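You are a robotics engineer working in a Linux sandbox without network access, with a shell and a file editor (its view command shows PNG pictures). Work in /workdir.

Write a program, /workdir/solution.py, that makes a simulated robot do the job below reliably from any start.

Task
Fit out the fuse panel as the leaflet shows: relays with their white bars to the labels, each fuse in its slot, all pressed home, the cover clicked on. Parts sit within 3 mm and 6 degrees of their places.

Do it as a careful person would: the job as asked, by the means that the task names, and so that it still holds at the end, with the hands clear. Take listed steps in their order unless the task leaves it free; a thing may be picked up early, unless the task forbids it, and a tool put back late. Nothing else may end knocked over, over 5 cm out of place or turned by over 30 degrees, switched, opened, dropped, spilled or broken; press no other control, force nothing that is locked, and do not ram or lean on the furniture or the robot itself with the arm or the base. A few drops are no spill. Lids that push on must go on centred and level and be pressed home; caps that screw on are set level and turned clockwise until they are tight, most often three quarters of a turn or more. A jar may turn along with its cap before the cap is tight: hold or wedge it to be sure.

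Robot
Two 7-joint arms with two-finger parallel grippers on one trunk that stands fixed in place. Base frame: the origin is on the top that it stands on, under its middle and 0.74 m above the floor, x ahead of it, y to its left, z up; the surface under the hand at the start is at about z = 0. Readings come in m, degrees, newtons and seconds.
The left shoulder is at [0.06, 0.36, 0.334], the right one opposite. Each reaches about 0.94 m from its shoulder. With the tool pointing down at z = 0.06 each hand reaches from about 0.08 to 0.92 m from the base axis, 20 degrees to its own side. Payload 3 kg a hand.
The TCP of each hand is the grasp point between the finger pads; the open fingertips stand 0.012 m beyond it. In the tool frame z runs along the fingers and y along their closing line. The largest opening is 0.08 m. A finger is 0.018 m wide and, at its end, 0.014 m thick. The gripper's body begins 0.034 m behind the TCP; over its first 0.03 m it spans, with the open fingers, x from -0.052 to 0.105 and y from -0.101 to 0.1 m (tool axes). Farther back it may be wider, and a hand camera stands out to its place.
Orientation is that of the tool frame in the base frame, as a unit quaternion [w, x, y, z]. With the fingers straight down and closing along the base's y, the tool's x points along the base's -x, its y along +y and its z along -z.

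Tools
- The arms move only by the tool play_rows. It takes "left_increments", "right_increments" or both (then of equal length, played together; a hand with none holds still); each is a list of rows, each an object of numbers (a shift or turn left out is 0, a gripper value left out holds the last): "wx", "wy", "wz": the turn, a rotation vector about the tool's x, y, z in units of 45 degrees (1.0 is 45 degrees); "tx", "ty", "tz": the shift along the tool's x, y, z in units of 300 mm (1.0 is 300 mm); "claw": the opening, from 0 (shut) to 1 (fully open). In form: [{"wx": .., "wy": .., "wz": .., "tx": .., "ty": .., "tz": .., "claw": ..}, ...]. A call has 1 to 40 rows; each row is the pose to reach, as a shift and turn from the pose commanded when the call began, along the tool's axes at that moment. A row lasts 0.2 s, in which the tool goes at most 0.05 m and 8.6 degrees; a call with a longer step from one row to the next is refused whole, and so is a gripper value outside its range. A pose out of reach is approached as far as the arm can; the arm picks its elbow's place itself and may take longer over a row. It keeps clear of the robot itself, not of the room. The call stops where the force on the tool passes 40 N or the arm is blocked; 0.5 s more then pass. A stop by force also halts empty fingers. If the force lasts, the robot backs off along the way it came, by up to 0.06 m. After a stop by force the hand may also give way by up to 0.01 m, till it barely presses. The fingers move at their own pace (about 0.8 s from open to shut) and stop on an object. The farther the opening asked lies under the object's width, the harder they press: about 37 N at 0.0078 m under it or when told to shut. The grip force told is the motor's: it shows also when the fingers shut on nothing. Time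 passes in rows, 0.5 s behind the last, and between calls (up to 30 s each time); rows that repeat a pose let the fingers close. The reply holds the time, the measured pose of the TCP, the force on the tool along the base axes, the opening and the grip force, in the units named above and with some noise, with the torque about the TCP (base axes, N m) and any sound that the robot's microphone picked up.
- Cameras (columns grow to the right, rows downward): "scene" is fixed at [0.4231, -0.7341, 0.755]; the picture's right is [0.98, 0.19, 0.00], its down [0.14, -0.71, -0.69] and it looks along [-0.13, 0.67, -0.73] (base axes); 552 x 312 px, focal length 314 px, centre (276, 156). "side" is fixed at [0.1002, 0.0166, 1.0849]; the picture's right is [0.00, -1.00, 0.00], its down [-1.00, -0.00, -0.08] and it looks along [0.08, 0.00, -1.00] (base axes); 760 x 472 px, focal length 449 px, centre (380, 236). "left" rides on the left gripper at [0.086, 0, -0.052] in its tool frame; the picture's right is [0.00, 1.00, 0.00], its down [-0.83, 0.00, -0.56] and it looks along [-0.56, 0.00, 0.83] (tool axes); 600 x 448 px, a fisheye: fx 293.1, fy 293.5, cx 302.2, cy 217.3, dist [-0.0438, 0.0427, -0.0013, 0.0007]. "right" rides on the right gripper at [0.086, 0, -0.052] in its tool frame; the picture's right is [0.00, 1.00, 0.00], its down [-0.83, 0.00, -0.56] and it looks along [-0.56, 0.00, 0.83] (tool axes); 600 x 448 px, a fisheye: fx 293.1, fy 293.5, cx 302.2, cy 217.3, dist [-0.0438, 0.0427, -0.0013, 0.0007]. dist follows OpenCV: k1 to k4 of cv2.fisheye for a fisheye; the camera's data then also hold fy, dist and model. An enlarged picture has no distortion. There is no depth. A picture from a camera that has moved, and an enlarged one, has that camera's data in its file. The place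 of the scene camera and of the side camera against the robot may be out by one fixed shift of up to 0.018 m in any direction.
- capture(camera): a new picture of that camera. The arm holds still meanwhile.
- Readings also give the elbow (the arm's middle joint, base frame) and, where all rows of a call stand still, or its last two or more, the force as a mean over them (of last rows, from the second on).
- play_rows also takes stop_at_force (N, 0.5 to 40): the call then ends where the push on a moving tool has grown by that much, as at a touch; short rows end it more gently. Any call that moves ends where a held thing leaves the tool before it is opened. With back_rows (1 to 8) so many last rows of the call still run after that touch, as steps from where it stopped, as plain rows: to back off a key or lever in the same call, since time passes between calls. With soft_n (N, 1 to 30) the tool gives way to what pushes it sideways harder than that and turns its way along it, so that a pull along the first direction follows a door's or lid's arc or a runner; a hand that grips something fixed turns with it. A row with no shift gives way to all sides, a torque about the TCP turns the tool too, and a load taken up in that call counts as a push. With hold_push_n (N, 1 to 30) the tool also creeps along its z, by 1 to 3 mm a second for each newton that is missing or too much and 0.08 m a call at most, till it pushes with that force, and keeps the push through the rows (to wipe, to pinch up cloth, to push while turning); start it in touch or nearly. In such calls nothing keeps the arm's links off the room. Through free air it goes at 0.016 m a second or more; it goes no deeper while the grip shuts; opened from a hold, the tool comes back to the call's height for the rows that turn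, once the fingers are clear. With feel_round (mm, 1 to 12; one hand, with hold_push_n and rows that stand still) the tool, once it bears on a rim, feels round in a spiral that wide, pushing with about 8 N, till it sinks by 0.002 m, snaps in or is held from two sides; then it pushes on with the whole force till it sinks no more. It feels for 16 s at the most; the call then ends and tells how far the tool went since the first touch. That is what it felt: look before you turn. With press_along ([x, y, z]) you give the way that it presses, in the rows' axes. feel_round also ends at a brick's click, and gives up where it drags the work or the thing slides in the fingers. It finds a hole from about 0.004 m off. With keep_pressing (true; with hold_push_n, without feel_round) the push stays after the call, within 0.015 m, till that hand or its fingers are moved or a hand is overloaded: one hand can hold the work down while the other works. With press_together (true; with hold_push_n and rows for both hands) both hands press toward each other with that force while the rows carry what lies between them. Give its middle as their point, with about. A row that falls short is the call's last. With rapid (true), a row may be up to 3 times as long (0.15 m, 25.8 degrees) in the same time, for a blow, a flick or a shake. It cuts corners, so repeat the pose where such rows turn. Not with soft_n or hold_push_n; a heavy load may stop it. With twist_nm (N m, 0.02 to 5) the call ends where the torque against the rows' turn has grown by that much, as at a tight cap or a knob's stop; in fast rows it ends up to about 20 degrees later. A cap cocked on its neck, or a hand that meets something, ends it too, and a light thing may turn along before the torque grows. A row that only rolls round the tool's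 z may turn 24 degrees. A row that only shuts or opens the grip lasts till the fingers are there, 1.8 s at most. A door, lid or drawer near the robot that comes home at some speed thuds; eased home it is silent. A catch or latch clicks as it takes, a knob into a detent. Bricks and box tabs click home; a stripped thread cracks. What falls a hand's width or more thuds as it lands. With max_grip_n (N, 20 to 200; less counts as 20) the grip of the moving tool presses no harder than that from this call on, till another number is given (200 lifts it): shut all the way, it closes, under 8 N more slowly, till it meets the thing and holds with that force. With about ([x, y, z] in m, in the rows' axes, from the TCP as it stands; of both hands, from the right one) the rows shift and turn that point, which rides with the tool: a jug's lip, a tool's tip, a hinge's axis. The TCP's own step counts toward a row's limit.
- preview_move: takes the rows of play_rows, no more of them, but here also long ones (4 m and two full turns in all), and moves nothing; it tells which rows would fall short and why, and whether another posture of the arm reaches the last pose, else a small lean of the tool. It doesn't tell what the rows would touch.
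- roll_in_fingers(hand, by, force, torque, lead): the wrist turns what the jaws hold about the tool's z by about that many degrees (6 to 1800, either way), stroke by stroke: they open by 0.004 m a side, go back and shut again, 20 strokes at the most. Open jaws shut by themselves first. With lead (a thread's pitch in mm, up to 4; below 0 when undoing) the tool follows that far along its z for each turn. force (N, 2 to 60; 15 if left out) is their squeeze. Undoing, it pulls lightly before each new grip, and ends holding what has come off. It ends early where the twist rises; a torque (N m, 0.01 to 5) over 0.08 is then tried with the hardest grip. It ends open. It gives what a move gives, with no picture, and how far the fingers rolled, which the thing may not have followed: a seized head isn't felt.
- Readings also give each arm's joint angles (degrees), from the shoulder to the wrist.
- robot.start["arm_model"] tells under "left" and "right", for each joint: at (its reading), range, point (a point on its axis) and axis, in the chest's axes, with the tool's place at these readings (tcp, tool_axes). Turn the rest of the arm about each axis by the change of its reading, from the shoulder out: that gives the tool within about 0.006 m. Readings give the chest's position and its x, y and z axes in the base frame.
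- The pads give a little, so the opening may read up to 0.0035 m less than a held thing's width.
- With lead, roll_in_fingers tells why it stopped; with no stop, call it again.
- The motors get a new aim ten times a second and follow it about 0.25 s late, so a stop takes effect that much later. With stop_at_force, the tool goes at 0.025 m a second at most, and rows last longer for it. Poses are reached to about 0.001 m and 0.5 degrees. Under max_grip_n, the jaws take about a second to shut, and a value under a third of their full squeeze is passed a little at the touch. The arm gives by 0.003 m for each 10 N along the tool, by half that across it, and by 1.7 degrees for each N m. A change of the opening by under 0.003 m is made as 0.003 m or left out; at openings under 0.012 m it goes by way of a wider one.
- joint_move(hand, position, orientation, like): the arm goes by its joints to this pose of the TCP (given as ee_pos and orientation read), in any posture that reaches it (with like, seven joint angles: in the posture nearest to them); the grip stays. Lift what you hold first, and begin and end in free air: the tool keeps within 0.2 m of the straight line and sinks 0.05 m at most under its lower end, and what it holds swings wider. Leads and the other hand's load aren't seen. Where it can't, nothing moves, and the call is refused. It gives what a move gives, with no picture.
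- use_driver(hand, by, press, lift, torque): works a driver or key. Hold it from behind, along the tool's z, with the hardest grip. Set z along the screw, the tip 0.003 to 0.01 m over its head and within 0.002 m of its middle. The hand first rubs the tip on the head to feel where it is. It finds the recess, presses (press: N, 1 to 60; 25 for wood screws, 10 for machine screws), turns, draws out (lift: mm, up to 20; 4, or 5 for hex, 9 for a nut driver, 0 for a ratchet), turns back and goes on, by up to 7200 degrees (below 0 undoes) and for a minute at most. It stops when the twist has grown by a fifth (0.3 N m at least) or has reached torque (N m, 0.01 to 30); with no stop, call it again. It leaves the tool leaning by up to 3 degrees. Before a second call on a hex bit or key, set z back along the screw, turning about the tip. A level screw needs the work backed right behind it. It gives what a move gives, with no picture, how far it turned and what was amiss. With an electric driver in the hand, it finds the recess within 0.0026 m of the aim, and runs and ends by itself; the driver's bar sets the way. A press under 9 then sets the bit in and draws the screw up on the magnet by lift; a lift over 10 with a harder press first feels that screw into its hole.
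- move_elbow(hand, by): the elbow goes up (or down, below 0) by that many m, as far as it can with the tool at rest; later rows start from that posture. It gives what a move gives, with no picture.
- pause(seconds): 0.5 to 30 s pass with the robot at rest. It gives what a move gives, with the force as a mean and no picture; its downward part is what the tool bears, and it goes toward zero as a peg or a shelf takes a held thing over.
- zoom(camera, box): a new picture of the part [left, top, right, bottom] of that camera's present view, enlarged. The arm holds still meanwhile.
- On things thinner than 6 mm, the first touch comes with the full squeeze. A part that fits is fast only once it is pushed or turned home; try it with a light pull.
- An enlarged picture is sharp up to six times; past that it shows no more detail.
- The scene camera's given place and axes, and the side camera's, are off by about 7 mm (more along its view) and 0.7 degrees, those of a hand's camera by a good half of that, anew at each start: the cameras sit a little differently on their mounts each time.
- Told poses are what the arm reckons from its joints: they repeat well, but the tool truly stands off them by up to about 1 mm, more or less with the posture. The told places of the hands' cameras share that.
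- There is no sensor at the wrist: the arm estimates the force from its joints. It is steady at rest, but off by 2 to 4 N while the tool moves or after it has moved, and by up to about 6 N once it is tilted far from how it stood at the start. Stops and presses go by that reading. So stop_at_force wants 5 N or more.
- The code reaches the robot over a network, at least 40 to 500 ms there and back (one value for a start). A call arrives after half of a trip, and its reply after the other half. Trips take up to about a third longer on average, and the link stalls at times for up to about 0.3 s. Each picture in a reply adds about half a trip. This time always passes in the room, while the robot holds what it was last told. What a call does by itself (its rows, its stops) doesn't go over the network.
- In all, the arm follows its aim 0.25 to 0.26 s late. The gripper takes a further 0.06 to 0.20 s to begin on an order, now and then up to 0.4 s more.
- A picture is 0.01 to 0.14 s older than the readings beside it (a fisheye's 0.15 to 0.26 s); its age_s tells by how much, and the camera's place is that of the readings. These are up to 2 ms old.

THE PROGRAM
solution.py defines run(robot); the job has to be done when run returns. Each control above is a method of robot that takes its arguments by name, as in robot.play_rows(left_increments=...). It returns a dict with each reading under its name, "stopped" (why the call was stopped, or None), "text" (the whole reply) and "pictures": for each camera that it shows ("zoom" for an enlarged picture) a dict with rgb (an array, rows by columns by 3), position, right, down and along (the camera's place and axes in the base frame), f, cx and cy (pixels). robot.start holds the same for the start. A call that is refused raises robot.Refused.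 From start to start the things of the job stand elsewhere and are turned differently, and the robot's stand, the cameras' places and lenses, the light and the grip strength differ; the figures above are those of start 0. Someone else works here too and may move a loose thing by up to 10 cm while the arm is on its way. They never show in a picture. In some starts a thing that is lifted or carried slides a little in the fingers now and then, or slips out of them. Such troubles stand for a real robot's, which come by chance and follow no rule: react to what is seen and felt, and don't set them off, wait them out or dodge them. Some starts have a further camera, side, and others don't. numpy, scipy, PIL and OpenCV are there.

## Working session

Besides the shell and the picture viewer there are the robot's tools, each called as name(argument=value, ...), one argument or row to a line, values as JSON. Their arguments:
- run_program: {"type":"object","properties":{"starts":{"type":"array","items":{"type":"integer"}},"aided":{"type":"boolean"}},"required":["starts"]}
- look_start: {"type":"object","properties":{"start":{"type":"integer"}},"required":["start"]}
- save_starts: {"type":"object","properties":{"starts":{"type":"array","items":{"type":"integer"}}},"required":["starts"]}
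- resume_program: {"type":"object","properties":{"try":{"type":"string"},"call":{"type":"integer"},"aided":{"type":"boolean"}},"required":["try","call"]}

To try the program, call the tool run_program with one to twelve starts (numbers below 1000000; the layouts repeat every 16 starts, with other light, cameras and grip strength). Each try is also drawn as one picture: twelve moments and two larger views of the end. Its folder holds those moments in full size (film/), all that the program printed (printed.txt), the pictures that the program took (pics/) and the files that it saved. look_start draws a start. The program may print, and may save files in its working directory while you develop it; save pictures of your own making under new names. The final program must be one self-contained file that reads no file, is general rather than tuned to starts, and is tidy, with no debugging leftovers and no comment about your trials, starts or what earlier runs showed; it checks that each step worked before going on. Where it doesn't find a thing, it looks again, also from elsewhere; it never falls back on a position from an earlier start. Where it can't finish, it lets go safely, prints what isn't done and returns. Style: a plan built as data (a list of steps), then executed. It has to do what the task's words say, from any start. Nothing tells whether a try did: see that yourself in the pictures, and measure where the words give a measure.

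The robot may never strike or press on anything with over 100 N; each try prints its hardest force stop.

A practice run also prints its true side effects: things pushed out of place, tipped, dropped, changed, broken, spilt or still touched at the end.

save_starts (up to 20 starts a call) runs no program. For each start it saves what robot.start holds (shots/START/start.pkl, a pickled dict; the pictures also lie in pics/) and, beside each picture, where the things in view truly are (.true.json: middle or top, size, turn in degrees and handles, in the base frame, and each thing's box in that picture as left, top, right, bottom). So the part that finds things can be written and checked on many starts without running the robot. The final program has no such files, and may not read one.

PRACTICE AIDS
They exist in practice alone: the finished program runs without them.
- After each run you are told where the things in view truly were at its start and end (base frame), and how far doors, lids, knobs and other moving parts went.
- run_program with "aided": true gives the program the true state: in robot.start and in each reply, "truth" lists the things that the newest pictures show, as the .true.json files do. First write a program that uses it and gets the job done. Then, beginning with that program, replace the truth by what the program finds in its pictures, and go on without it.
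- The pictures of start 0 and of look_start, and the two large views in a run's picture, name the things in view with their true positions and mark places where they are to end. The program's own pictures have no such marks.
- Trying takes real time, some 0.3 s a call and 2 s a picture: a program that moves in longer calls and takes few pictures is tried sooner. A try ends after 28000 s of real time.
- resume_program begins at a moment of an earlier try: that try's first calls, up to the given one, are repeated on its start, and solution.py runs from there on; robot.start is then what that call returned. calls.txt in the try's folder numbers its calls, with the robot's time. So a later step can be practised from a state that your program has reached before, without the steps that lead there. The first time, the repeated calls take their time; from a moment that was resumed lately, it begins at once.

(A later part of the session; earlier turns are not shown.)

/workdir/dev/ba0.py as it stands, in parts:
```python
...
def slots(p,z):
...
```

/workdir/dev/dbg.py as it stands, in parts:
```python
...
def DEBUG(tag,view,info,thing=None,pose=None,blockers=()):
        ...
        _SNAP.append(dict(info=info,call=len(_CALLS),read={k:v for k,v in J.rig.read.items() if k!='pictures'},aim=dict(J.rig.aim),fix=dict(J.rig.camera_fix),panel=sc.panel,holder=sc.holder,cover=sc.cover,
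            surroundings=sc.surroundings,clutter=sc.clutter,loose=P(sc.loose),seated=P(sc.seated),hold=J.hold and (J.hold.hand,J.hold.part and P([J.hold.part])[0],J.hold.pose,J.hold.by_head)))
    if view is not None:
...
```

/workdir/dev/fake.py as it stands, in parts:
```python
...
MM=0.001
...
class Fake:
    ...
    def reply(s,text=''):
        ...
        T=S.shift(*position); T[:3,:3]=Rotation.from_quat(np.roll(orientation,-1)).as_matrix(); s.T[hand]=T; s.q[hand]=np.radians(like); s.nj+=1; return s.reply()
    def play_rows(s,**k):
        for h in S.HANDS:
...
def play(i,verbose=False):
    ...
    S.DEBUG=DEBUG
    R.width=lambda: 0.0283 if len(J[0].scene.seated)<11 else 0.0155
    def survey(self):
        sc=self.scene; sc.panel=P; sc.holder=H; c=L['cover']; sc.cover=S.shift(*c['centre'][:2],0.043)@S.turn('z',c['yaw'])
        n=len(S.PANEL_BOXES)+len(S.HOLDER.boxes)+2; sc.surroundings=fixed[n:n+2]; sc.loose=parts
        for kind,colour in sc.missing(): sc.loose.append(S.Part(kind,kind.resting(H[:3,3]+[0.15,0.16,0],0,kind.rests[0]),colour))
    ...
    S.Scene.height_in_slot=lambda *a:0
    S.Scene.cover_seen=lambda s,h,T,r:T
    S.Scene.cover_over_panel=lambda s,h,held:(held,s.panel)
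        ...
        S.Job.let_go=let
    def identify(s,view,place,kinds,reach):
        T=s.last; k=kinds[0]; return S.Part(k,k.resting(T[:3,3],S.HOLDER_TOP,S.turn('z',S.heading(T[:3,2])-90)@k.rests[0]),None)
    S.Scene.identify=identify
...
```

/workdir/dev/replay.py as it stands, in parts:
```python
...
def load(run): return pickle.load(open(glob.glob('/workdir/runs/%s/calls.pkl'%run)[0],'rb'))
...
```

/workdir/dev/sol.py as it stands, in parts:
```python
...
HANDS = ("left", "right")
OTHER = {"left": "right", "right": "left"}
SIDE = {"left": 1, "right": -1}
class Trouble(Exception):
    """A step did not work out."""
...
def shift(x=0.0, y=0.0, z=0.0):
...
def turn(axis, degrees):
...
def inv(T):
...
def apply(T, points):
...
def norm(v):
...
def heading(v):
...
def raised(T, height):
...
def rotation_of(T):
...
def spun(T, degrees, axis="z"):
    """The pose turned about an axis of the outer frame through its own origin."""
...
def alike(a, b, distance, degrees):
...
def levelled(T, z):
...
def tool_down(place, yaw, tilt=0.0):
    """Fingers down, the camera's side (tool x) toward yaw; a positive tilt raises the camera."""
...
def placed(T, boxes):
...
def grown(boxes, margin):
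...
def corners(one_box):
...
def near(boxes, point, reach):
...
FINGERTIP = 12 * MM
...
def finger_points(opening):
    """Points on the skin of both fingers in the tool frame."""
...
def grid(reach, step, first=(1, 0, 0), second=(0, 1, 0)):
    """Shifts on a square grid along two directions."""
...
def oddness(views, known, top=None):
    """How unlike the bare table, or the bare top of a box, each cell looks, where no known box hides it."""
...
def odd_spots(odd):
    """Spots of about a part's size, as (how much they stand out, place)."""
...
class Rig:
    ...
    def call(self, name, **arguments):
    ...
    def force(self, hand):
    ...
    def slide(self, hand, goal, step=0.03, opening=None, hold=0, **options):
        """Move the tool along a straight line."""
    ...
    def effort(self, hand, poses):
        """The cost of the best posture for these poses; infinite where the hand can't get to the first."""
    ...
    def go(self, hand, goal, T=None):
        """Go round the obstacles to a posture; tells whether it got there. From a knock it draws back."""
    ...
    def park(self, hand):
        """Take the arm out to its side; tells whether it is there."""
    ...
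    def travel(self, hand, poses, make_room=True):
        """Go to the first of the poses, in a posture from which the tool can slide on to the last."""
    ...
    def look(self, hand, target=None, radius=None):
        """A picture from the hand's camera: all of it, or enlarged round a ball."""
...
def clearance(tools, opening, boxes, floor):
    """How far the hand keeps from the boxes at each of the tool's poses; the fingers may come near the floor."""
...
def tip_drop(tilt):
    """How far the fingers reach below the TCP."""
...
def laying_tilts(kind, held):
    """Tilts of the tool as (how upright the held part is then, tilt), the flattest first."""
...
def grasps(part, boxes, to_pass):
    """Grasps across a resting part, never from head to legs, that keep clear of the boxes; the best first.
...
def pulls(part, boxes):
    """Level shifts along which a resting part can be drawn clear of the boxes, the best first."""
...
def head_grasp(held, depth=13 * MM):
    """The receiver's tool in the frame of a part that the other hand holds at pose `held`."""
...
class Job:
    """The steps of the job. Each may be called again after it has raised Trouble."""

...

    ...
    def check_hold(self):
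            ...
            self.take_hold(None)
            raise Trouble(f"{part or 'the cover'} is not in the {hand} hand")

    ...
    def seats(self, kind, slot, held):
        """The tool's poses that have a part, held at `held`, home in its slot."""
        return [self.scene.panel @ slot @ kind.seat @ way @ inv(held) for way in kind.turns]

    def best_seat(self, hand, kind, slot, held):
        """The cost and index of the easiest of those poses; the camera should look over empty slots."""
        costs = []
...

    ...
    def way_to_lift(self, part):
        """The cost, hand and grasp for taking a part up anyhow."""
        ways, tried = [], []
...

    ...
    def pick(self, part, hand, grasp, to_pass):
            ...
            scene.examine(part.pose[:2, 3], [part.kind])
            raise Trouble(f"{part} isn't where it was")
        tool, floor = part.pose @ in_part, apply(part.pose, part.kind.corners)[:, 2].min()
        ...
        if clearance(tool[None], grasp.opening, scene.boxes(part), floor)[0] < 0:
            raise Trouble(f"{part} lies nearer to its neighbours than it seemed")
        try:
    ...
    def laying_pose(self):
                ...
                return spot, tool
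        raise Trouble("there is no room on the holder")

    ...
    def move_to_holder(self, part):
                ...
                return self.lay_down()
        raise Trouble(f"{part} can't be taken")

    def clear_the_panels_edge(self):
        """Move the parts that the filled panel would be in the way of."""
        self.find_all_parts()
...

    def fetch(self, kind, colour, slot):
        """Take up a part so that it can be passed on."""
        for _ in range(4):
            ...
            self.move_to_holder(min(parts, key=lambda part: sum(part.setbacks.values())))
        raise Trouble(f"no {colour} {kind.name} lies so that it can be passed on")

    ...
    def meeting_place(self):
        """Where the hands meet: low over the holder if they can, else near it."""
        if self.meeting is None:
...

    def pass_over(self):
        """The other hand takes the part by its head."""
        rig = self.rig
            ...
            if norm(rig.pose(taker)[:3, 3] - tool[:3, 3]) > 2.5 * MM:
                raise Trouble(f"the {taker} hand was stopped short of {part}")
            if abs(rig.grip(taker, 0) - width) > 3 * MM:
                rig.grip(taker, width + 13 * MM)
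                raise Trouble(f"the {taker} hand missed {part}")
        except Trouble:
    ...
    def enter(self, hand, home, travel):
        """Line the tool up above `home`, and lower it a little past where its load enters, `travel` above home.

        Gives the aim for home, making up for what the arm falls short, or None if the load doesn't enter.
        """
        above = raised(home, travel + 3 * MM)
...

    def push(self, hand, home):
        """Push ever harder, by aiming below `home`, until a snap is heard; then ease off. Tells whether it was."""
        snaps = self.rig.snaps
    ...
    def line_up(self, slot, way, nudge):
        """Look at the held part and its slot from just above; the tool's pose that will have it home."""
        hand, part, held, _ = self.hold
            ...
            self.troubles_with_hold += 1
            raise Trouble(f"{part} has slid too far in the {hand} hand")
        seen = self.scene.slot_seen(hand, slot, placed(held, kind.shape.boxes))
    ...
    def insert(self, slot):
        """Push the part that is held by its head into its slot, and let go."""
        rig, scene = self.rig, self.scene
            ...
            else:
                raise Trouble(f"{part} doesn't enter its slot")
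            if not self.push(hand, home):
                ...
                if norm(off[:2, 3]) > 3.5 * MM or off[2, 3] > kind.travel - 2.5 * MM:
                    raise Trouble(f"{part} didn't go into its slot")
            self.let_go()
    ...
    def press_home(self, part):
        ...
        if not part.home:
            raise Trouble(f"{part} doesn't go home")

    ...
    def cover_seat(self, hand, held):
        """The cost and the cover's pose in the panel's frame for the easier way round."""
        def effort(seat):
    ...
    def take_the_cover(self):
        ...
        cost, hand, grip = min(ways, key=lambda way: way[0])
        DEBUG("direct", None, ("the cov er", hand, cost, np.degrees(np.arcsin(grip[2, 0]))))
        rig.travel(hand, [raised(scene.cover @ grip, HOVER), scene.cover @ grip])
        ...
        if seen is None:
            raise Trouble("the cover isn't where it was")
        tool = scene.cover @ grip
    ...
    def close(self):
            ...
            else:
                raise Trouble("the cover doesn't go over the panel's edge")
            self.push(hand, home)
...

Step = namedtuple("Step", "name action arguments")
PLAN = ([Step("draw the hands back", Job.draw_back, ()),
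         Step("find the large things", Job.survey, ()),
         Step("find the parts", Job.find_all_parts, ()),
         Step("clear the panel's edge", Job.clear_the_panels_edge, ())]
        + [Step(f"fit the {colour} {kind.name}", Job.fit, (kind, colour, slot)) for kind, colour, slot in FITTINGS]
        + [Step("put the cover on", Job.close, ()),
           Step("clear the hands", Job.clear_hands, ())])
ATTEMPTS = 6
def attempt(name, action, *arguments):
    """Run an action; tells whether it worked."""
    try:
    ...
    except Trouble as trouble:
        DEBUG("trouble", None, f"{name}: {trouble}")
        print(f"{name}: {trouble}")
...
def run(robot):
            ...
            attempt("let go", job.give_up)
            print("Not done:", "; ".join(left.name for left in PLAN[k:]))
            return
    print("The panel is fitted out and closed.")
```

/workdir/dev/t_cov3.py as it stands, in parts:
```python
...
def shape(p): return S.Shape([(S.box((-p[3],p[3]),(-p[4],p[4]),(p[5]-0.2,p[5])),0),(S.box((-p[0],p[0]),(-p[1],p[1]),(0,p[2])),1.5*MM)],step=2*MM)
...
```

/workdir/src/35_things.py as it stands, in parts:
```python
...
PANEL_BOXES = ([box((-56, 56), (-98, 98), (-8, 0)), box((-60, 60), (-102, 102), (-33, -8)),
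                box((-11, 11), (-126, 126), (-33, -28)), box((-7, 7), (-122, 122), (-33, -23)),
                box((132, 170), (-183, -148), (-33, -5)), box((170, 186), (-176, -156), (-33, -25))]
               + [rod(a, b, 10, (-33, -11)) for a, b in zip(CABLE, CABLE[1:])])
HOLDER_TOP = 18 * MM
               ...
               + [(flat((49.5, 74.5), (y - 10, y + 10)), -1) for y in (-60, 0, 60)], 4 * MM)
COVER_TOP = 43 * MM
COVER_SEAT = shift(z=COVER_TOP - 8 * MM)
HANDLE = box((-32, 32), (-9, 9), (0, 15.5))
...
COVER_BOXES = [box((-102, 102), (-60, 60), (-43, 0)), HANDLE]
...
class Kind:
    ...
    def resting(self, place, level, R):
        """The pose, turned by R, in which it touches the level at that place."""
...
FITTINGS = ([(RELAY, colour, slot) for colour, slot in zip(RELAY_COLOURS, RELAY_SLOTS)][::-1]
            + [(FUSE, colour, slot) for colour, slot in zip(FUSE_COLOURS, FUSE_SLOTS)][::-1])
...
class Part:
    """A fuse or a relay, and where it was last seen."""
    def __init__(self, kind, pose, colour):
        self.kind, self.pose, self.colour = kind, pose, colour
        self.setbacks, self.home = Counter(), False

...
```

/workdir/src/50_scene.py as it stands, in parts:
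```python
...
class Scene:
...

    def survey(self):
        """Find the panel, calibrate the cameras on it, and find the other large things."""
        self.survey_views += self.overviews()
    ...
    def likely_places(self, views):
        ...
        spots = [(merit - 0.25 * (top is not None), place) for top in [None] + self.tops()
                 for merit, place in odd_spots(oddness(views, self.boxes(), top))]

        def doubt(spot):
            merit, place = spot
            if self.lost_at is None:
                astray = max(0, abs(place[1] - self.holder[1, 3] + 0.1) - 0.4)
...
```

```bash
cd /workdir && cat > src/60_job.py <<'EOF'
# ---------------------------------------------------------------- doing the job

HOLDER_SPOTS = [(x * MM, y * MM, 0) for y in (0, 56, -56) for x in (12, -55)]
HANDLE_GRIPS = [(cost, tool_down((0, 0, tip_drop(tilt) + 1.8 * MM), yaw, tilt)) for yaw in (0, 180)
                for cost, tilt in ((0, 15), (0.15, 0), (0.3, 30), (0.5, -15), (1, 45), (1, -25))]
COVER_SEATS = [COVER_SEAT @ turn("z", yaw) for yaw in (90, -90)]
COVER_BALLS = np.array([(x, y, -21, 26) for x in np.linspace(-82, 82, 5) for y in (-40, 0, 40)]) * MM
PART_BALLS = np.array([[0, 0, -5, 25]]) * MM
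NUDGES = np.array([(0, 0, 0), (0, 0, 0), (0, 1, 0), (0, -1, 0), (1, 0, 0), (-1, 0, 0)]) * 0.8 * MM
HOVER, OVER_PANEL = 0.095, 0.075
TOUCH = 7

# What a hand holds (a part, or None for the cover), its pose in the tool frame, and how it is held.
Hold = namedtuple("Hold", "hand part pose way")
ANYHOW, BY_SIDE, BY_HEAD = range(3)


def cheapest(ways):
    """The way with the least cost, which is its first item; None if there is no possible one."""
    return min((way for way in ways if np.isfinite(way[0])), key=lambda way: way[0], default=None)


class Job:
    """The steps of the job. Each may be called again after it has raised Trouble."""

    def __init__(self, robot):
        self.scene = Scene(robot)
        self.rig = self.scene.rig
        self.hold, self.troubles_with_hold = None, 0
        self.meeting = None
        self.cover_clicked = False

    # ---- looking round

    def draw_back(self):
        for hand in HANDS:
            x, _, z = self.rig.aim[hand][:3, 3]
            self.rig.slide(hand, raised(self.rig.aim[hand], max(0.36 - z, 0)), 0.045)
            self.rig.slide(hand, shift(min(0.42 - x, 0)) @ self.rig.aim[hand], 0.045)

    def survey(self):
        self.scene.survey()
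        self.scene.find_parts(self.scene.survey_views, 12)

    # ---- holding

    def take_hold(self, hold):
        """Note what is held, so that the arm's ways leave room for it."""
        self.hold = hold
        self.rig.load = {hand: np.zeros((0, 4)) for hand in HANDS}
        if hold is not None:
            balls = COVER_BALLS if hold.part is None else PART_BALLS
            self.rig.load[hold.hand] = np.c_[apply(hold.pose, balls[:, :3]), balls[:, 3]]

    def drop_hold(self):
        """Note that the hand is empty, and where its load was last."""
        self.scene.lost_at = self.rig.pose(self.hold.hand) @ self.hold.pose
        self.take_hold(None)

    def check_hold(self):
        hand, part, _, _ = self.hold
        if self.rig.opening(hand) < 4 * MM:
            self.drop_hold()
            raise Trouble(f"{part or 'the cover'} is not in the {hand} hand")

    def measure_hold(self):
        hand, part, held, _ = self.hold
        self.check_hold()
        self.take_hold(self.hold._replace(pose=self.scene.part_in_hand(hand, part.kind, held)))
        return self.hold.pose

    def carry(self, poses):
        self.check_hold()
        try:
            self.rig.travel(self.hold.hand, poses)
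        finally:
            self.check_hold()

    def let_go(self):
        self.rig.grip(self.hold.hand, self.rig.opening(self.hold.hand) + 9 * MM)
        self.drop_hold()

    def effort_down(self, hand, tool, height=HOVER):
        return self.rig.effort(hand, [raised(tool, height), tool])

    def take(self, hand, tool, part, pose, way):
        """From above, grip the thing that rests at `pose`, and lift it."""
        rig, scene = self.rig, self.scene
        try:
            rig.slide(hand, raised(tool, max(0.066 - tool[2, 3] + FINGERTIP, 0.02)), 0.02)
            rig.slide(hand, tool, 0.005, hold=1, stop_at_force=TOUCH)
            if norm(rig.pose(hand)[:3, 3] - tool[:3, 3]) > 2.5 * MM:
                raise Trouble(f"the fingers were stopped short of {part or 'the cover'}")
            rig.grip(hand, 0)
            DEBUG("picked", None, (hand, rig.opening(hand)))
            held = inv(rig.pose(hand)) @ pose
            if part is None:
                scene.cover = None
            else:
                scene.loose.remove(part)
                across = apply(held, part.kind.corners)[:, 1]
                held = shift(y=-(across.max() + across.min()) / 2) @ held
            self.take_hold(Hold(hand, part, held, way))
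            self.troubles_with_hold = 0
        finally:
            rig.slide(hand, raised(tool, HOVER), 0.014)
        self.check_hold()

    # ---- choosing a hand and a grasp

    def seats(self, kind, slot, held):
        """The tool's poses that have a part, held at `held`, home in its slot."""
        return [self.scene.panel @ slot @ kind.seat @ way @ inv(held) for way in kind.turns]

    def best_seat(self, hand, kind, slot, held):
        """The cost and index of the easiest of those poses; the camera should look over empty slots."""
        costs = []
        for tool in self.seats(kind, slot, held):
            behind = apply(tool, [23 * MM, 0, 13 * MM])
            taken = any(norm(part.pose[:3, 3] - behind) < 10 * MM for part in self.scene.seated)
            costs.append(self.effort_down(hand, tool, OVER_PANEL) + 0.4 * taken)
        return min(costs), int(np.argmin(costs))

    def ways_to_pass(self, part, slot):
        """The costs, hands and grasps that easily take a part straight to the other hand."""
        for grasp in grasps(part, self.scene.boxes(part), True)[:1]:
            held = inv(head_grasp(inv(grasp.tool) @ part.pose))
            seating = {hand: self.best_seat(OTHER[hand], part.kind, slot, held)[0] for hand in HANDS}
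            for hand in HANDS:
                taking = grasp.cost + part.setbacks[hand, BY_SIDE] + self.effort_down(hand, grasp.tool)
                if grasp.cost < 1.2 and taking < 2.5 and seating[hand] <= min(seating.values()) + 1.2:
                    yield taking + seating[hand], part, hand, grasp

    def way_to_lift(self, part):
        """The cost, hand and grasp for taking a part up anyhow."""
        ways, tried = [], []
        doubt = MM * sum(part.setbacks[hand, ANYHOW] for hand in HANDS)
        boxes = self.scene.boxes(part)
        for grasp in grasps(part, grown(boxes, min(doubt, 1.4 * MM)), False) or grasps(part, boxes, False):
            if len(tried) > 14 or any(grasp.cost > way[0] for way in ways):
                break
            if not any(np.allclose(grasp.tool[:3, :3], other, atol=0.01) for other in tried):
                tried.append(grasp.tool[:3, :3])
                ways += [(grasp.cost + self.effort_down(hand, grasp.tool) + part.setbacks[hand, ANYHOW], hand, grasp)
                         for hand in HANDS]
        return cheapest(ways)

    def way_to_drag(self, part):
        """The cost, hand, tool's pose on the part's top and shift for drawing a part into the open."""
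        boxes = self.scene.boxes(part)
        body = apply(part.pose, corners(part.kind.body))
        ways = []
        for pull in pulls(part, boxes)[:5]:
            for tilt, yaw in itertools.product((0, 20, -20), range(0, 360, 45)):
                tool = tool_down((*part.pose[:2, 3], body[:, 2].max() + tip_drop(tilt)),
                                 heading(part.pose[:3, np.abs(part.pose[2, :3]).argmin()]) + yaw, tilt)
                tools = np.array([shift(*pull * share) @ tool for share in np.linspace(0, 1, 6)])
                room = clearance(tools, 0, boxes, body[:, 2].min()).min()
                if room > 1.5 * MM:
                    cost = abs(tilt) / 20 + 3 * np.exp(-room / (2 * MM))
                    ways += [(cost + self.rig.effort(hand, [raised(tool, HOVER), tool, tools[-1]]), hand, tool, pull)
                             for hand in HANDS]
            if cheapest(ways):
                break
        return cheapest(ways)

    # ---- picking up and laying down

    def hover(self, part, hand, tool, opening):
        """Go above a pose of the tool at a part, and look again; gives the pose that fits what is seen."""
        rig, scene = self.rig, self.scene
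        rig.travel(hand, [raised(tool, HOVER), tool])
        rig.grip(hand, opening)
        in_part = inv(part.pose) @ tool
        if not scene.look_again(hand, part):
            scene.loose.remove(part)
            scene.lost_at = part.pose
            raise Trouble(f"{part} isn't where it was")
        tool, floor = part.pose @ in_part, apply(part.pose, part.kind.corners)[:, 2].min()
        for other in scene.loose:
            if other is not part and clearance(tool[None], opening, other.boxes(), floor)[0] < 5 * MM:
                scene.look_again(hand, other)
        if clearance(tool[None], opening, scene.boxes(part), floor)[0] < 0:
            raise Trouble(f"{part} lies nearer to its neighbours than it seemed")
        return tool

    def pick(self, part, hand, grasp, way):
        part.setbacks[hand, way] += 1
        tool = self.hover(part, hand, grasp.tool, grasp.opening)
        self.take(hand, tool, part, part.pose, way)
        part.setbacks[hand, way] -= 1

    def drag(self, part, hand, tool, pull):
        """Draw a part along, with shut fingers pressed on its top."""
        rig, scene = self.rig, self.scene
        part.drags += 1
        tool = self.hover(part, hand, tool, 0)
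        rig.slide(hand, raised(tool, 0.03), 0.02)
        rig.slide(hand, raised(tool, -2.5 * MM), 0.004, hold=1, stop_at_force=2 * TOUCH)
        DEBUG("drag", None, (rig.force(hand), rig.pose(hand)[2, 3] - tool[2, 3]))
        rig.slide(hand, shift(*pull) @ rig.aim[hand], 0.004, hold=1, stop_at_force=2 * TOUCH)
        DEBUG("drag", None, (rig.force(hand), rig.pose(hand)[:3, 3] - tool[:3, 3]))
        rig.slide(hand, raised(rig.aim[hand], HOVER), 0.014)
        self.find_again(part, part.pose[:3, 3] + pull, hand)

    def find_again(self, part, place, hand):
        """List a part anew that this hand has left at that place."""
        scene = self.scene
        scene.loose = [other for other in scene.loose if other is not part]
        found = scene.identify(self.rig.look(hand, place, 0.045), place, [part.kind], 14 * MM)
        if found is None:
            scene.lost_at = shift(*place)
            raise Trouble(f"{part} isn't seen where it was left")
        part.pose, part.setbacks = found.pose, Counter()
        scene.loose.append(part)

    def poses_to_lay_a_part(self):
        """The tool's poses that have the held part lying on a free spot of the holder, the best first."""
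        hand, part, held, _ = self.hold
        opening = self.rig.opening(hand) + 9 * MM
        spots = [spot for spot in apply(self.scene.holder, HOLDER_SPOTS)
                 if all(norm(other.pose[:2, 3] - spot[:2]) > 0.052 for other in self.scene.loose)]
        for (_, tilt), spot, yaw in itertools.product(laying_tilts(part.kind, held)[:12], spots,
                                                      (90 * SIDE[hand], -90 * SIDE[hand], 180)):
            R = tool_down((0, 0, 0), 0, tilt) @ rotation_of(held)
            tool = part.kind.resting(spot, HOLDER_TOP, spun(R, yaw - heading(-R[:3, 2]))) @ inv(held)
            tool = raised(tool, max(0.3 * MM, HOLDER_TOP + MM - apply(tool, finger_points(opening))[:, 2].min()))
            if clearance(tool[None], opening, self.scene.boxes(), HOLDER_TOP)[0] > 3 * MM:
                yield tool

    def lay_down(self):
        """Lay what is held on the holder: a part on its side, the cover on its rim."""
        rig, scene = self.rig, self.scene
        hand, part, held, _ = self.hold
        tools = (self.poses_to_lay_a_part() if part else
                 [raised(scene.holder, COVER_TOP - MM) @ turn("z", yaw) @ inv(held) for yaw in (90, -90, 0, 180)])
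        tool = next((tool for tool in tools if self.effort_down(hand, tool) < 2), None)
        if tool is None:
            raise Trouble("there is no room on the holder")
        self.carry([raised(tool, HOVER), tool])
        try:
            rig.slide(hand, raised(tool, 0.025), 0.02)
            rig.slide(hand, tool, 0.003, hold=1, stop_at_force=TOUCH)
            self.check_hold()
            self.let_go()
        finally:
            rig.slide(hand, raised(tool, HOVER), 0.02)
        if part:
            self.find_again(part, (tool @ held)[:3, 3], hand)

    def free(self, part):
        """Lay a part on the holder; where it can't be taken, move a neighbour there or draw it into the open."""
        way = self.way_to_lift(part)
        if way is None or way[2].cost > 3:
            for other in sorted(self.scene.loose, key=lambda other: norm(other.pose[:3, 3] - part.pose[:3, 3]))[1:3]:
                other_way = norm(other.pose[:3, 3] - part.pose[:3, 3]) < 0.06 and self.way_to_lift(other)
                if other_way and other_way[2].cost <= 3:
                    part, way = other, other_way
                    break
            else:
                dragging = part.drags < (3 if way is None else 1) and self.way_to_drag(part)
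                if dragging:
                    DEBUG("restage", None, ("the DRAG " + str(part), dragging[1], dragging[0], dragging[3]))
                    return self.drag(part, *dragging[1:])
        if way is None:
            raise Trouble(f"{part} can't be taken")
        DEBUG("restage", None, (str(part), way[1], way[0], way[2].cost))
        self.pick(part, *way[1:], ANYHOW)
        self.lay_down()

    def clear_the_panels_edge(self):
        """Move the parts that the filled panel would be in the way of."""
        full = placed(self.scene.panel, FULL_PANEL.boxes)

        def hemmed_in(part):
            boxes = self.scene.boxes(part)
            if not near(full, part.pose[:3, 3], 0.12) or any(g.cost < 1.2 for g in grasps(part, boxes + full, True)):
                return False
            now, later = (min([g.cost for g in grasps(part, b, False)], default=9) for b in (boxes, boxes + full))
            return later > max(min(now, 3) + 0.3, 1.2)

        if self.hold is not None:
            self.lay_down()
        for _ in range(6):
            self.scene.find_all_parts()
            part = next(filter(hemmed_in, self.scene.loose), None)
            if part is None:
                break
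            self.free(part)

    def fetch(self, kind, colour, slot):
        """Take up a part so that it can be passed on."""
        for _ in range(5):
            self.scene.find_all_parts()
            parts = [part for part in self.scene.loose if part.kind is kind and part.colour == colour]
            way = cheapest(way for part in parts for way in self.ways_to_pass(part, slot))
            if way is not None:
                DEBUG("direct", None, (str(way[1]), way[2], way[0], way[3].cost))
                return self.pick(*way[1:], BY_SIDE)
            self.free(min(parts, key=lambda part: sum(part.setbacks.values())))
        raise Trouble(f"no {colour} {kind.name} lies so that it can be passed on")

    # ---- passing from hand to hand

    def meeting_place(self):
        """Where the hands meet: low over the holder if they can, else near it."""
        def cost(place):
            poses = {hand: tool_down(place, 90 * SIDE[hand], -45) for hand in HANDS}
            efforts = [self.rig.effort(hand, [pose @ shift(z=-0.08), pose]) for hand, pose in poses.items()]
            return 2 * norm(place[:2] - [x, y]) + sum(efforts)

        if self.meeting is None:
            x, y = self.scene.holder[:2, 3]
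            self.meeting = min((np.array([x + ahead, across, 0.135]) for ahead in (0.02, 0.07)
                                for across in (y, y - 0.05, y + 0.05, y / 2, 0)), key=cost)
        return self.meeting

    def hold_out(self):
        """Offer the held part's head to the other hand; gives that hand's pose in the part's frame."""
        rig = self.rig
        giver, part, held, _ = self.hold
        offer = tool_down(self.meeting_place(), -90 * SIDE[giver], -45) @ inv(head_grasp(held)) @ inv(held)
        self.carry([offer @ shift(z=-0.09), offer])
        rig.slide(giver, offer)
        held = self.measure_hold()
        fingers = apply(inv(held), finger_points(rig.opening(giver)))
        beside = np.abs(fingers @ head_grasp(held)[:3, 0]) < 13 * MM
        tips = max([*fingers[beside, 2] + 2.3 * MM, -2 * MM])
        if tips > part.kind.half[2] - 6 * MM or abs(rig.opening(giver) - 2 * part.kind.half[0]) > 3 * MM:
            self.take_hold(self.hold._replace(way=ANYHOW))
            raise Trouble(f"{part} sits badly in the {giver} hand")
        return head_grasp(held, tips + FINGERTIP)

    def pass_over(self):
        """The other hand takes the part by its head."""
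        rig, grasp = self.rig, self.hold_out()
        giver, part, held, _ = self.hold
        taker, width = OTHER[giver], 2 * part.kind.half[0]
        tool = rig.pose(giver) @ held @ grasp
        rig.grip(taker, width + 13 * MM)
        rig.travel(taker, [tool @ shift(z=-0.07), tool], make_room=False)
        try:
            rig.slide(taker, tool @ shift(z=-0.03), 0.02, hold=1)
            self.check_hold()
            pose, roll = self.scene.part_on_offer(taker, part.kind, tool @ inv(grasp))
            grasp = inv(roll) @ grasp
            tool = pose @ grasp
            rig.slide(taker, tool, 0.005, hold=1, stop_at_force=TOUCH)
            self.check_hold()
            if norm(rig.pose(taker)[:3, 3] - tool[:3, 3]) > 2.5 * MM:
                raise Trouble(f"the {taker} hand was stopped short of {part}")
            if abs(rig.grip(taker, 0) - width) > 3 * MM:
                rig.grip(taker, width + 13 * MM)
                raise Trouble(f"the {taker} hand missed {part}")
        except Trouble:
            rig.slide(taker, tool @ shift(z=-0.1), 0.02)
            raise
        DEBUG("took", None, (rig.opening(taker), rig.force(taker), rig.force(giver)))
        rig.grip(giver, width + 13 * MM)
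        self.take_hold(Hold(taker, part, inv(grasp), BY_HEAD))
        rig.slide(giver, rig.aim[giver] @ shift(z=-0.1), 0.02)
        self.check_hold()

    # ---- pressing home

    def enter(self, hand, home, travel):
        """Line the tool up above `home`, and lower it a little past where its load enters, `travel` above home.

        Gives the aim for home, making up for what the arm falls short, or None if the load doesn't enter.
        """
        rig, above = self.rig, raised(home, travel + 3 * MM)
        rig.slide(hand, above, 0.006, hold=2)
        self.check_hold()
        off = (above - rig.pose(hand))[:2, 3]
        if not alike(above, rig.pose(hand), 4 * MM, 3):
            raise Trouble(f"the {hand} arm falls short of its place over the panel")
        if norm(off) > 0.25 * MM:
            home = shift(*off) @ home
            rig.slide(hand, shift(*off) @ above, hold=2)
        rig.slide(hand, raised(home, travel - 5.5 * MM), 0.002, hold=2)
        self.check_hold()
        depth = home[2, 3] + travel - rig.pose(hand)[2, 3]
        DEBUG("entry", None, (off, depth, rig.force(hand), rig.read["stopped"]))
        return home if depth > 2.2 * MM else None

    def push(self, hand, home, step=2 * MM):
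        """Push ever harder, by aiming below `home`, until a snap is heard; then ease off. Tells whether it was."""
        rig, snaps = self.rig, self.rig.snaps
        for beyond in (8.5 * MM, 12 * MM, 16 * MM):
            stopped = rig.slide(hand, raised(home, -beyond), step, hold=3)["stopped"]
            DEBUG("push", None, (rig.force(hand), rig.pose(hand)[2, 3] - home[2, 3], rig.snaps - snaps, stopped))
            if stopped or rig.snaps > snaps:
                break
        rig.slide(hand, raised(home, rig.pose(hand)[2, 3] - home[2, 3]), 0.004)
        return rig.snaps > snaps

    def press_on(self, top):
        """Press with shut fingers on a top that will have this pose when home; tells whether a snap was heard."""
        rig = self.rig
        ways = [(cost, tool_down(raised(top, tip_drop(tilt))[:3, 3], heading(top[:3, 1]) + yaw + more, tilt))
                for cost, yaw, tilt in ((0, 0, 0), (0.5, 90, 0), (1, 0, 20), (1, 0, -20)) for more in (0, 180)]
        way = cheapest((cost + self.effort_down(hand, tool, 0.06), hand, tool) for cost, tool in ways for hand in HANDS)
        if way is None:
            raise Trouble("no hand can press there")
        _, hand, home = way
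        rig.travel(hand, [raised(home, 0.06), home])
        rig.grip(hand, 0)
        rig.slide(hand, raised(home, 15 * MM), 0.015)
        snapped = self.push(hand, home) or self.push(hand, home, 4 * MM)
        rig.slide(hand, raised(home, OVER_PANEL), 0.015)
        return snapped

    def line_up(self, slot, way, nudge):
        """Look at the held part and its slot from just above; the tool's pose that will have it home."""
        hand, part, held, _ = self.hold
        kind = part.kind
        self.rig.slide(hand, raised(self.seats(kind, slot, held)[way], kind.travel + 0.024), 0.015, hold=1)
        held = self.measure_hold()
        tool = self.seats(kind, slot, held)[way]
        boxes = placed(self.scene.panel, PANEL_BOXES) + [other.boxes()[0] for other in self.scene.seated]
        if clearance(tool[None], self.rig.opening(hand) + 5 * MM, boxes, 0)[0] < 0:
            self.take_hold(self.hold._replace(way=ANYHOW))
            raise Trouble(f"{part} has slid too far in the {hand} hand")
        seen = self.scene.slot_seen(hand, slot, placed(held, kind.shape.boxes))
        return shift(*apply(seen @ kind.seat, kind.tips + nudge) - apply(tool @ held, kind.tips)) @ tool

    def insert(self, slot):
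        """Push the part that is held by its head into its slot, and let go."""
        rig, scene = self.rig, self.scene
        hand, part, held, _ = self.hold
        kind, seat, snaps = part.kind, scene.panel @ slot @ part.kind.seat, rig.snaps
        _, way = self.best_seat(hand, kind, slot, held)
        tool = self.seats(kind, slot, held)[way]
        self.carry([raised(tool, OVER_PANEL), tool])
        try:
            homes = (self.enter(hand, self.line_up(slot, way, nudge), kind.travel) for nudge in NUDGES)
            home = next((home for home in homes if home is not None), None)
            if home is None:
                raise Trouble(f"{part} doesn't enter its slot")
            if not self.push(hand, home):
                off = inv(seat) @ rig.pose(hand) @ self.measure_hold()
                if norm(off[:2, 3]) > 3.5 * MM or off[2, 3] > kind.travel - 2.5 * MM:
                    raise Trouble(f"{part} didn't go into its slot")
            self.let_go()
        except Trouble:
            if self.hold is not None and self.hold.way == BY_HEAD and self.troubles_with_hold:
                rig.unreached[hand].append(tool)
            raise
        finally:
            rig.slide(hand, raised(rig.aim[hand], 0.03), 0.01)
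            rig.slide(hand, raised(tool, OVER_PANEL), 0.02)
        height = scene.height_in_slot(rig.look(hand, seat[:3, 3], 0.03), kind, slot)
        if height is None and rig.snaps == snaps:
            raise Trouble(f"{part} isn't seen in its slot")
        part.pose, part.home = seat, rig.snaps > snaps and (height is None or height < 3 * MM)
        scene.seated.append(part)
        scene.lost_at = None

    def press_home(self, part, slot):
        """Press on a part that stands in its slot. It is home if it snaps, or is seen to be low enough."""
        if not self.press_on(part.pose @ shift(z=part.kind.half[2])):
            heights = (self.scene.height_in_slot(view, part.kind, slot)
                       for view in self.scene.close_ups(part.pose[:3, 3], 0.03, 3))
            if not any(height is not None and height < 2.5 * MM for height in heights):
                raise Trouble(f"{part} doesn't go home")
        part.home = True

    def part_in(self, kind, colour, slot):
        """The part in this slot, if any; one that was lost over it may have dropped in."""
        scene, seat = self.scene, self.scene.panel @ slot @ kind.seat
        part = next((part for part in scene.seated if np.allclose(part.pose, seat)), None)
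        if part is None and scene.lost_at is not None and norm((scene.lost_at - seat)[:2, 3]) < 0.02:
            if any(scene.height_in_slot(view, kind, slot) is not None for view in scene.close_ups(seat[:3, 3], 0.04, 2)):
                part, scene.lost_at = Part(kind, seat, colour), None
                scene.seated.append(part)
        return part

    def fit(self, kind, colour, slot):
        if self.hold is not None and self.hold.way == ANYHOW:
            self.lay_down()
        if self.hold is None and self.part_in(kind, colour, slot) is None:
            self.fetch(kind, colour, slot)
        if self.hold is not None:
            if self.hold.way == BY_SIDE:
                self.pass_over()
            self.insert(slot)
        part = self.part_in(kind, colour, slot)
        if not part.home:
            self.press_home(part, slot)

    # ---- the cover

    def cover_seat(self, hand, held):
        """The cost and the cover's pose in the panel's frame for the easier way round."""
        return min(((self.effort_down(hand, self.scene.panel @ seat @ inv(held), OVER_PANEL), seat)
                    for seat in COVER_SEATS), key=lambda way: way[0])

    def take_the_cover(self, hand, grip):
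        rig, scene = self.rig, self.scene
        rig.travel(hand, [raised(scene.cover @ grip, HOVER), scene.cover @ grip])
        rig.grip(hand, 2 * HANDLE[1][1] + 20 * MM)
        scene.lost_at, scene.cover = scene.cover, scene.cover_near(rig.look(hand), scene.cover)
        if scene.cover is None or not alike(scene.cover, scene.lost_at, 0.02, 12):
            raise Trouble("the cover isn't where it was")
        self.take(hand, scene.cover @ grip, None, scene.cover, ANYHOW)

    def fetch_the_cover(self):
        """Take the cover by its handle; by way of the holder where no hand can both take it and put it on."""
        scene = self.scene
        for detour in (3, np.inf):
            scene.locate_the_cover()
            ways = []
            for hand, (cost, grip) in itertools.product(HANDS, HANDLE_GRIPS):
                tool = scene.cover @ grip
                if clearance(tool[None], 0.04, scene.boxes(COVER_BOXES), 0)[0] > 5 * MM:
                    seating = self.cover_seat(hand, inv(grip))[0]
                    ways.append((cost + self.effort_down(hand, tool) + min(seating, detour), seating, hand, grip))
            if cheapest(ways) is None:
                raise Trouble("the cover can't be taken")
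            cost, seating, hand, grip = cheapest(ways)
            DEBUG("direct", None, ("the cov er", hand, cost, np.degrees(np.arcsin(grip[2, 0])), seating))
            self.take_the_cover(hand, grip)
            if seating <= detour:
                return
            self.lay_down()

    def line_up_the_cover(self, seat, height, nudge):
        """Look at the held cover and the panel from this height; the tool's pose that will have it home."""
        hand, _, held, _ = self.hold
        self.rig.slide(hand, raised(self.scene.panel @ seat @ inv(held), height), 0.01, hold=2)
        self.check_hold()
        held, panel = self.scene.cover_over_panel(hand, held)
        self.take_hold(self.hold._replace(pose=held))
        return levelled(panel @ shift(*1.5 * nudge), panel[2, 3]) @ seat @ inv(held)

    def put_the_cover_on(self):
        rig, snaps = self.rig, self.rig.snaps
        hand, _, held, _ = self.hold
        _, seat = self.cover_seat(hand, held)
        tool = self.scene.panel @ seat @ inv(held)
        self.carry([raised(tool, OVER_PANEL), tool])
        try:
            self.line_up_the_cover(seat, 0.045, NUDGES[0])
            homes = (self.enter(hand, self.line_up_the_cover(seat, 0.016, nudge), COVER_TRAVEL) for nudge in NUDGES)
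            home = next((home for home in homes if home is not None), None)
            if home is None:
                raise Trouble("the cover doesn't go over the panel's edge")
            self.push(hand, home)
            self.let_go()
            self.cover_clicked = rig.snaps > snaps
        except Trouble:
            if self.hold is not None and self.troubles_with_hold:
                rig.unreached[hand].append(tool)
            raise
        finally:
            rig.slide(hand, raised(rig.aim[hand], 0.03), 0.01)
            rig.slide(hand, raised(tool, HOVER), 0.02)

    def cover_is_on(self):
        self.scene.locate_the_cover()
        return any(alike(self.scene.cover, self.scene.panel @ seat, 9 * MM, 3) for seat in COVER_SEATS)

    def close(self):
        if self.hold is None and not self.cover_is_on():
            self.fetch_the_cover()
        if self.hold is not None:
            self.put_the_cover_on()
        if not self.cover_is_on():
            raise Trouble("the cover doesn't sit on the panel")
        if not self.cover_clicked:
            self.cover_clicked = self.press_on(self.scene.panel @ COVER_SEATS[0] @ shift(z=2 * HANDLE[1][2]))
        if not self.cover_clicked:
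            self.fetch_the_cover()
            raise Trouble("the cover didn't click")

    # ---- between and after the steps

    def recover(self):
        """After trouble: a thing that has given trouble twice is laid down, to be taken afresh."""
        if self.hold is not None:
            self.rig.call("pause", seconds=0.5)
            self.check_hold()
            self.troubles_with_hold += 1
            self.rig.park(OTHER[self.hold.hand])
            if self.troubles_with_hold > 1:
                self.lay_down()

    def clear_hands(self):
        if not all([self.rig.park(hand) for hand in HANDS]):
            raise Trouble("an arm has no way out")

    def let_go_safely(self):
        """Lay what is held on the holder, or else on what is under it, and take the hands away."""
        if self.hold is not None:
            attempt("lay down", self.lay_down)
        if self.hold is not None:
            hand, above = self.hold.hand, self.rig.aim[self.hold.hand]
            self.rig.slide(hand, raised(above, FINGERTIP - above[2, 3]), 0.01, stop_at_force=TOUCH)
            self.let_go()
            self.rig.slide(hand, above, 0.02)
        self.clear_hands()


Step = namedtuple("Step", "name action arguments")
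PLAN = ([Step("draw the hands back", Job.draw_back, ()),
         Step("find the things", Job.survey, ()),
         Step("clear the panel's edge", Job.clear_the_panels_edge, ())]
        + [Step(f"fit the {colour} {kind.name}", Job.fit, (kind, colour, slot)) for kind, colour, slot in FITTINGS]
        + [Step("put the cover on", Job.close, ()),
           Step("clear the hands", Job.clear_hands, ())])
ATTEMPTS = 10


def attempt(name, action, *arguments):
    """Run an action; tells whether it worked."""
    try:
        action(*arguments)
    except Trouble as trouble:
        DEBUG("trouble", None, f"{name}: {trouble}")
        print(f"{name}: {trouble}")
        return False
    return True


def run(robot):
    job = Job(robot)
    for k, step in enumerate(PLAN):
        DEBUG("step", None, step.name, job)
        for _ in range(ATTEMPTS):
            if attempt(step.name, step.action, job, *step.arguments):
                break
            attempt("recover", job.recover)
        else:
            attempt("let go", job.let_go_safely)
            print("Not done:", "; ".join(left.name for left in PLAN[k:]))
            return
    print("The panel is fitted out and closed.")
EOF
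python3 - <<'EOF'
import re
p='/workdir/src/35_things.py'; s=open(p).read()
s=s.replace("COVER_TOP = 43 * MM\nCOVER_SEAT = shift(z=COVER_TOP - 8 * MM)","COVER_TOP, COVER_TRAVEL = 43 * MM, 8 * MM\nCOVER_SEAT = shift(z=COVER_TOP - COVER_TRAVEL)")
s=s.replace("self.setbacks, self.home = Counter(), False","self.setbacks, self.drags, self.home = Counter(), 0, False")
open(p,'w').write(s)
p='/workdir/src/50_scene.py'; s=open(p).read()
s=s.replace('''    def survey(self):
        """Find the panel''','''    def locate_the_cover(self):
        """Find the cover if its place isn't known: first round where it was left or lost, then all over the table."""
        if self.cover is None:
            level = self.level_at(self.lost_at[:3, 3]) + COVER_TOP
            if not self.find_the_cover([levelled(self.lost_at, min(level, self.lost_at[2, 3]))]):
                self.search_for_the_cover(self.overviews())

    def survey(self):
        """Find the panel''')
s=s.replace('''                 for merit, place in odd_spots(oddness(views, self.boxes(), top))]

''','''                 for merit, place in odd_spots(oddness(views, self.boxes(), top))]
        if self.lost_at is not None:
            spots += [(0.15, place[:2]) for place in self.lost_at[:3, 3] + grid(0.03, 0.03)]

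''')
open(p,'w').write(s)
p='/workdir/dev/dbg.py'; s=open(p).read()
s=s.replace("J.hold.by_head","J.hold.way").replace("surroundings=sc.surroundings,","lost_at=sc.lost_at,unreached=dict((h,list(v)) for h,v in J.rig.unreached.items()),surroundings=sc.surroundings,")
open(p,'w').write(s)
p='/workdir/dev/fake.py'; s=open(p).read()
s=s.replace("    def play_rows(s,**k):","    def preview_move(s,**k): return s.reply('every row is in reach')\n    def pause(s,**k): return s.reply()\n    def play_rows(s,**k):")
s=s.replace("sc.surroundings=fixed[n:n+2]","sc.surroundings=S.placed(S.shift(*P[:2,3]),S.ROOM_ROUND_PANEL)+fixed[n:n+2]")
s=s.replace("S.Scene.cover_seen=lambda s,h,T,r:T","S.Scene.cover_near=lambda s,v,T:T\n    S.Scene.close_ups=lambda s,*a:iter([None])")
s=s.replace("    def identify(s,view,place,kinds,reach):\n        T=s.last; k=kinds[0]; return S.Part(k,k.resting(T[:3,3],S.HOLDER_TOP,S.turn('z',S.heading(T[:3,2])-90)@k.rests[0]),None)",
"""        S.Job._drag=S.Job.drag
        def drag(self,part,hand,tool,pull): self.scene.last=S.shift(*pull)@part.pose; S.Job._drag(self,part,hand,tool,pull)
        S.Job.drag=drag
    def identify(s,view,place,kinds,reach):
        T=s.last; k=kinds[0]; return S.Part(k,k.resting(T[:3,3],s.level_at(T[:3,3]),S.turn('z',S.heading(T[:3,2])-90)@k.rests[0]),None)""")
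s=s.replace("else 0.0155","else 0.0175")
open(p,'w').write(s)
EOF
python3 dev/build.py && cd dev && export OMP_NUM_THREADS=1 && (python3 fake.py "range(0,16,2)" > /tmp/f0.txt 2>&1 & python3 fake.py "range(1,16,2)" > /tmp/f1.txt 2>&1; wait); cat /tmp/f0.txt /tmp/f1.txt
```

```text
0 brorR0.7 grerL0.7 grerR0.7 grefR0.5 blufR0.4 yelfR0.4 orafR0.3 RredfR0.6 redfR0.6 RyelfL0.5 yelfR0.6 grefR0.7 blufL1.1 coveL0.5@15 | calls 390 jm 129 short 0 34s
2 brorL0.9 grerR0.4 grerL2.6 grefL2.6 blufR0.6 yelfR0.2 RorafL3.7 orafR0.5 redfR0.3 RyelfL1.1 yelfR0.7 RgrefL1.0 grefR0.8 blufR0.4 coveR0.3@15 | calls 425 jm 153 short 0 42s
4 brorR0.5 grerR0.3 RgrerL3.1 grerR0.6 grefR0.4 blufR0.5 yelfR1.0 orafR0.4 RredfR1.7 redfR0.4 RyelfL2.5 yelfR0.5 RDRAtL0.2 RgrefL1.0 grefR0.8 blufR1.1 coveR0.3@15 | calls 447 jm 164 short 0 33s
6 RbrorL1.6 brorR0.9 grerR0.3 RgrerL1.4 grerR0.7 RgrefR2.9 grefR0.7 blufR0.7 yelfR0.9 orafR0.3 RredfR0.2 redfR0.6 RyelfL0.5 yelfR0.5 RgrefL0.5 grefR0.7 RblufL4.2 blufR0.6 coveR0.6@30 | calls 489 jm 181 short 0 42s
8 RgrefR2.0 brorR0.3 grerR0.4 grerR1.0 grefR0.4 blufL0.7 RyelfL2.0 yelfR0.6 RorafL0.6 orafR1.0 RredfL1.3 redfR0.7 yelfR2.5 RgrefL1.7 grefR0.8 RblufL1.8 blufR0.9 coveL0.4@15 | calls 426 jm 126 short 0 41s
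10 RbrorL1.4 brorR0.9 grerR0.4 RgrerL6.1 grerR0.8 grefR3.6 blufR3.9 yelfR2.6 orafR1.3 redfR0.8 RyelfL0.5 yelfR0.8 RgrefR0.2 grefR0.6 blufR1.3 SHORT:right:fetch>pick:[-107, -18, 162, 160, -146, -3, -50] SHORT:right:pick>take:[-107, -18, 162, 160, -146, -3, -50] coveR1.4@45 | calls 494 jm 209 short 2 52s
12 RbrorR0.2 brorL2.1 grerR1.0 grerR0.4 RgrefL3.3 grefL1.5 blufL1.1 RyelfL1.0 yelfL0.9 orafL1.7 redfL0.9 !!fit the yellow fuse: the yellow fuse can't be taken !!fit the yellow fuse: the yellow fuse can't be taken !!fit the yellow fuse: the yellow fuse can't be taken !!fit the yellow fuse: the yellow fuse can't be taken !!fit the yellow fuse: the yellow fuse can't be taken !!fit the yellow fuse: the yellow fuse can't be taken !!fit the yellow fuse: the yellow fuse can't be taken !!fit the yellow fuse: the yellow fuse can't be taken !!fit the yellow fuse: the yellow fuse can't be taken !!fit the yellow fuse: the yellow fuse can't be taken | calls 271 jm 72 short 0 51s
14 brorR0.6 RgrerR3.9 grerR0.5 RgrerL0.8 grerR0.4 RgrefL0.4 grefR0.6 RblufR0.5 blufR0.3 yelfR0.5 RorafL0.2 orafR0.8 redfR0.4 yelfR1.4 RgrefL2.2 grefR0.6 RblufL0.3 blufR0.4 coveR0.3@15 | calls 486 jm 180 short 0 47s
1 RblufL2.3 RDRAtL0.2 RbrorR2.3 brorR0.5 grerR0.3 grerR0.3 grefR0.6 blufR0.3 RyelfL2.9 yelfR0.6 RDRAtR2.8 RorafR7.4 orafR0.3 redfL0.8 RyelfL0.4 yelfR0.7 grefL0.6 blufL0.4 coveL1.4@15 | calls 438 jm 138 short 0 50s
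3 brorR0.7 grerR0.3 grerR0.6 grefR0.5 blufR1.1 yelfR0.3 orafR0.3 redfR0.3 yelfR0.3 RgrefL0.2 grefR0.7 blufR1.0 coveR0.7@30 | calls 404 jm 151 short 0 25s
5 RDRAtR0.2 RredfR0.3 brorL3.6 grerL0.6 grerR1.7 grefR0.3 RblufL0.8 blufR0.8 yelfR1.2 RorafR0.2 orafR0.6 redfR0.3 yelfL1.0 RgrefR3.4 grefR0.3 RblufL1.6 blufR0.6 coveL0.5@0 | calls 445 jm 151 short 0 66s
7 RblufL2.0 SHORT:left:clear_the_panels_edge>free:[60, -1, -18, 157, -1, 24, 117] RbrorR3.6 brorR0.3 RgrerL2.0 grerR0.5 RgrerL2.0 grerR0.5 grefR0.4 blufR0.4 yelfR0.2 orafR0.5 redfR0.8 RDRAtR0.2 yelfR0.5 RgrefL0.4 grefR0.4 RblufL0.2 blufR0.8 coveR0.7@30 | calls 476 jm 177 short 1 55s
9 RgrefR0.2 brorR1.3 grerR0.3 grerL1.7 grefR0.6 blufR0.3 yelfR0.6 orafR2.4 redfR2.0 yelfR0.7 RgrefL0.3 grefR0.8 RblufR2.3 blufR0.5 coveR0.4@15 | calls 429 jm 157 short 0 39s
11 brorR1.0 grerR0.4 grerR0.5 grefR0.6 RblufL3.0 blufR0.8 yelfR0.3 orafR0.3 redfR0.8 yelfR0.3 RgrefL1.2 grefR0.7 RblufL1.8 blufR0.5 coveR0.7@30 | calls 435 jm 162 short 0 34s
13 RgrefR2.4 brorL1.8 RDRAtR0.2 RgrerL1.5 grerR0.7 RgrerL3.6 grerR0.6 grefR0.3 blufR0.3 RyelfR5.0 yelfR0.5 orafR0.7 RredfL1.8 redfR0.5 RyelfL2.8 yelfR0.6 grefR1.6 blufR1.3 coveR0.6@30 | calls 475 jm 172 short 0 43s
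15 RgrefR2.6 RbrorR1.3 brorR0.6 grerR0.5 grerR0.6 grefR0.3 RblufL0.4 blufR0.8 yelfR1.1 orafR0.3 RredfL5.9 redfR0.7 RyelfL0.8 yelfR0.8 RgrefL0.4 grefR0.4 RblufL0.2 blufR0.8 coveR1.1@30 | calls 480 jm 175 short 0 54s
```

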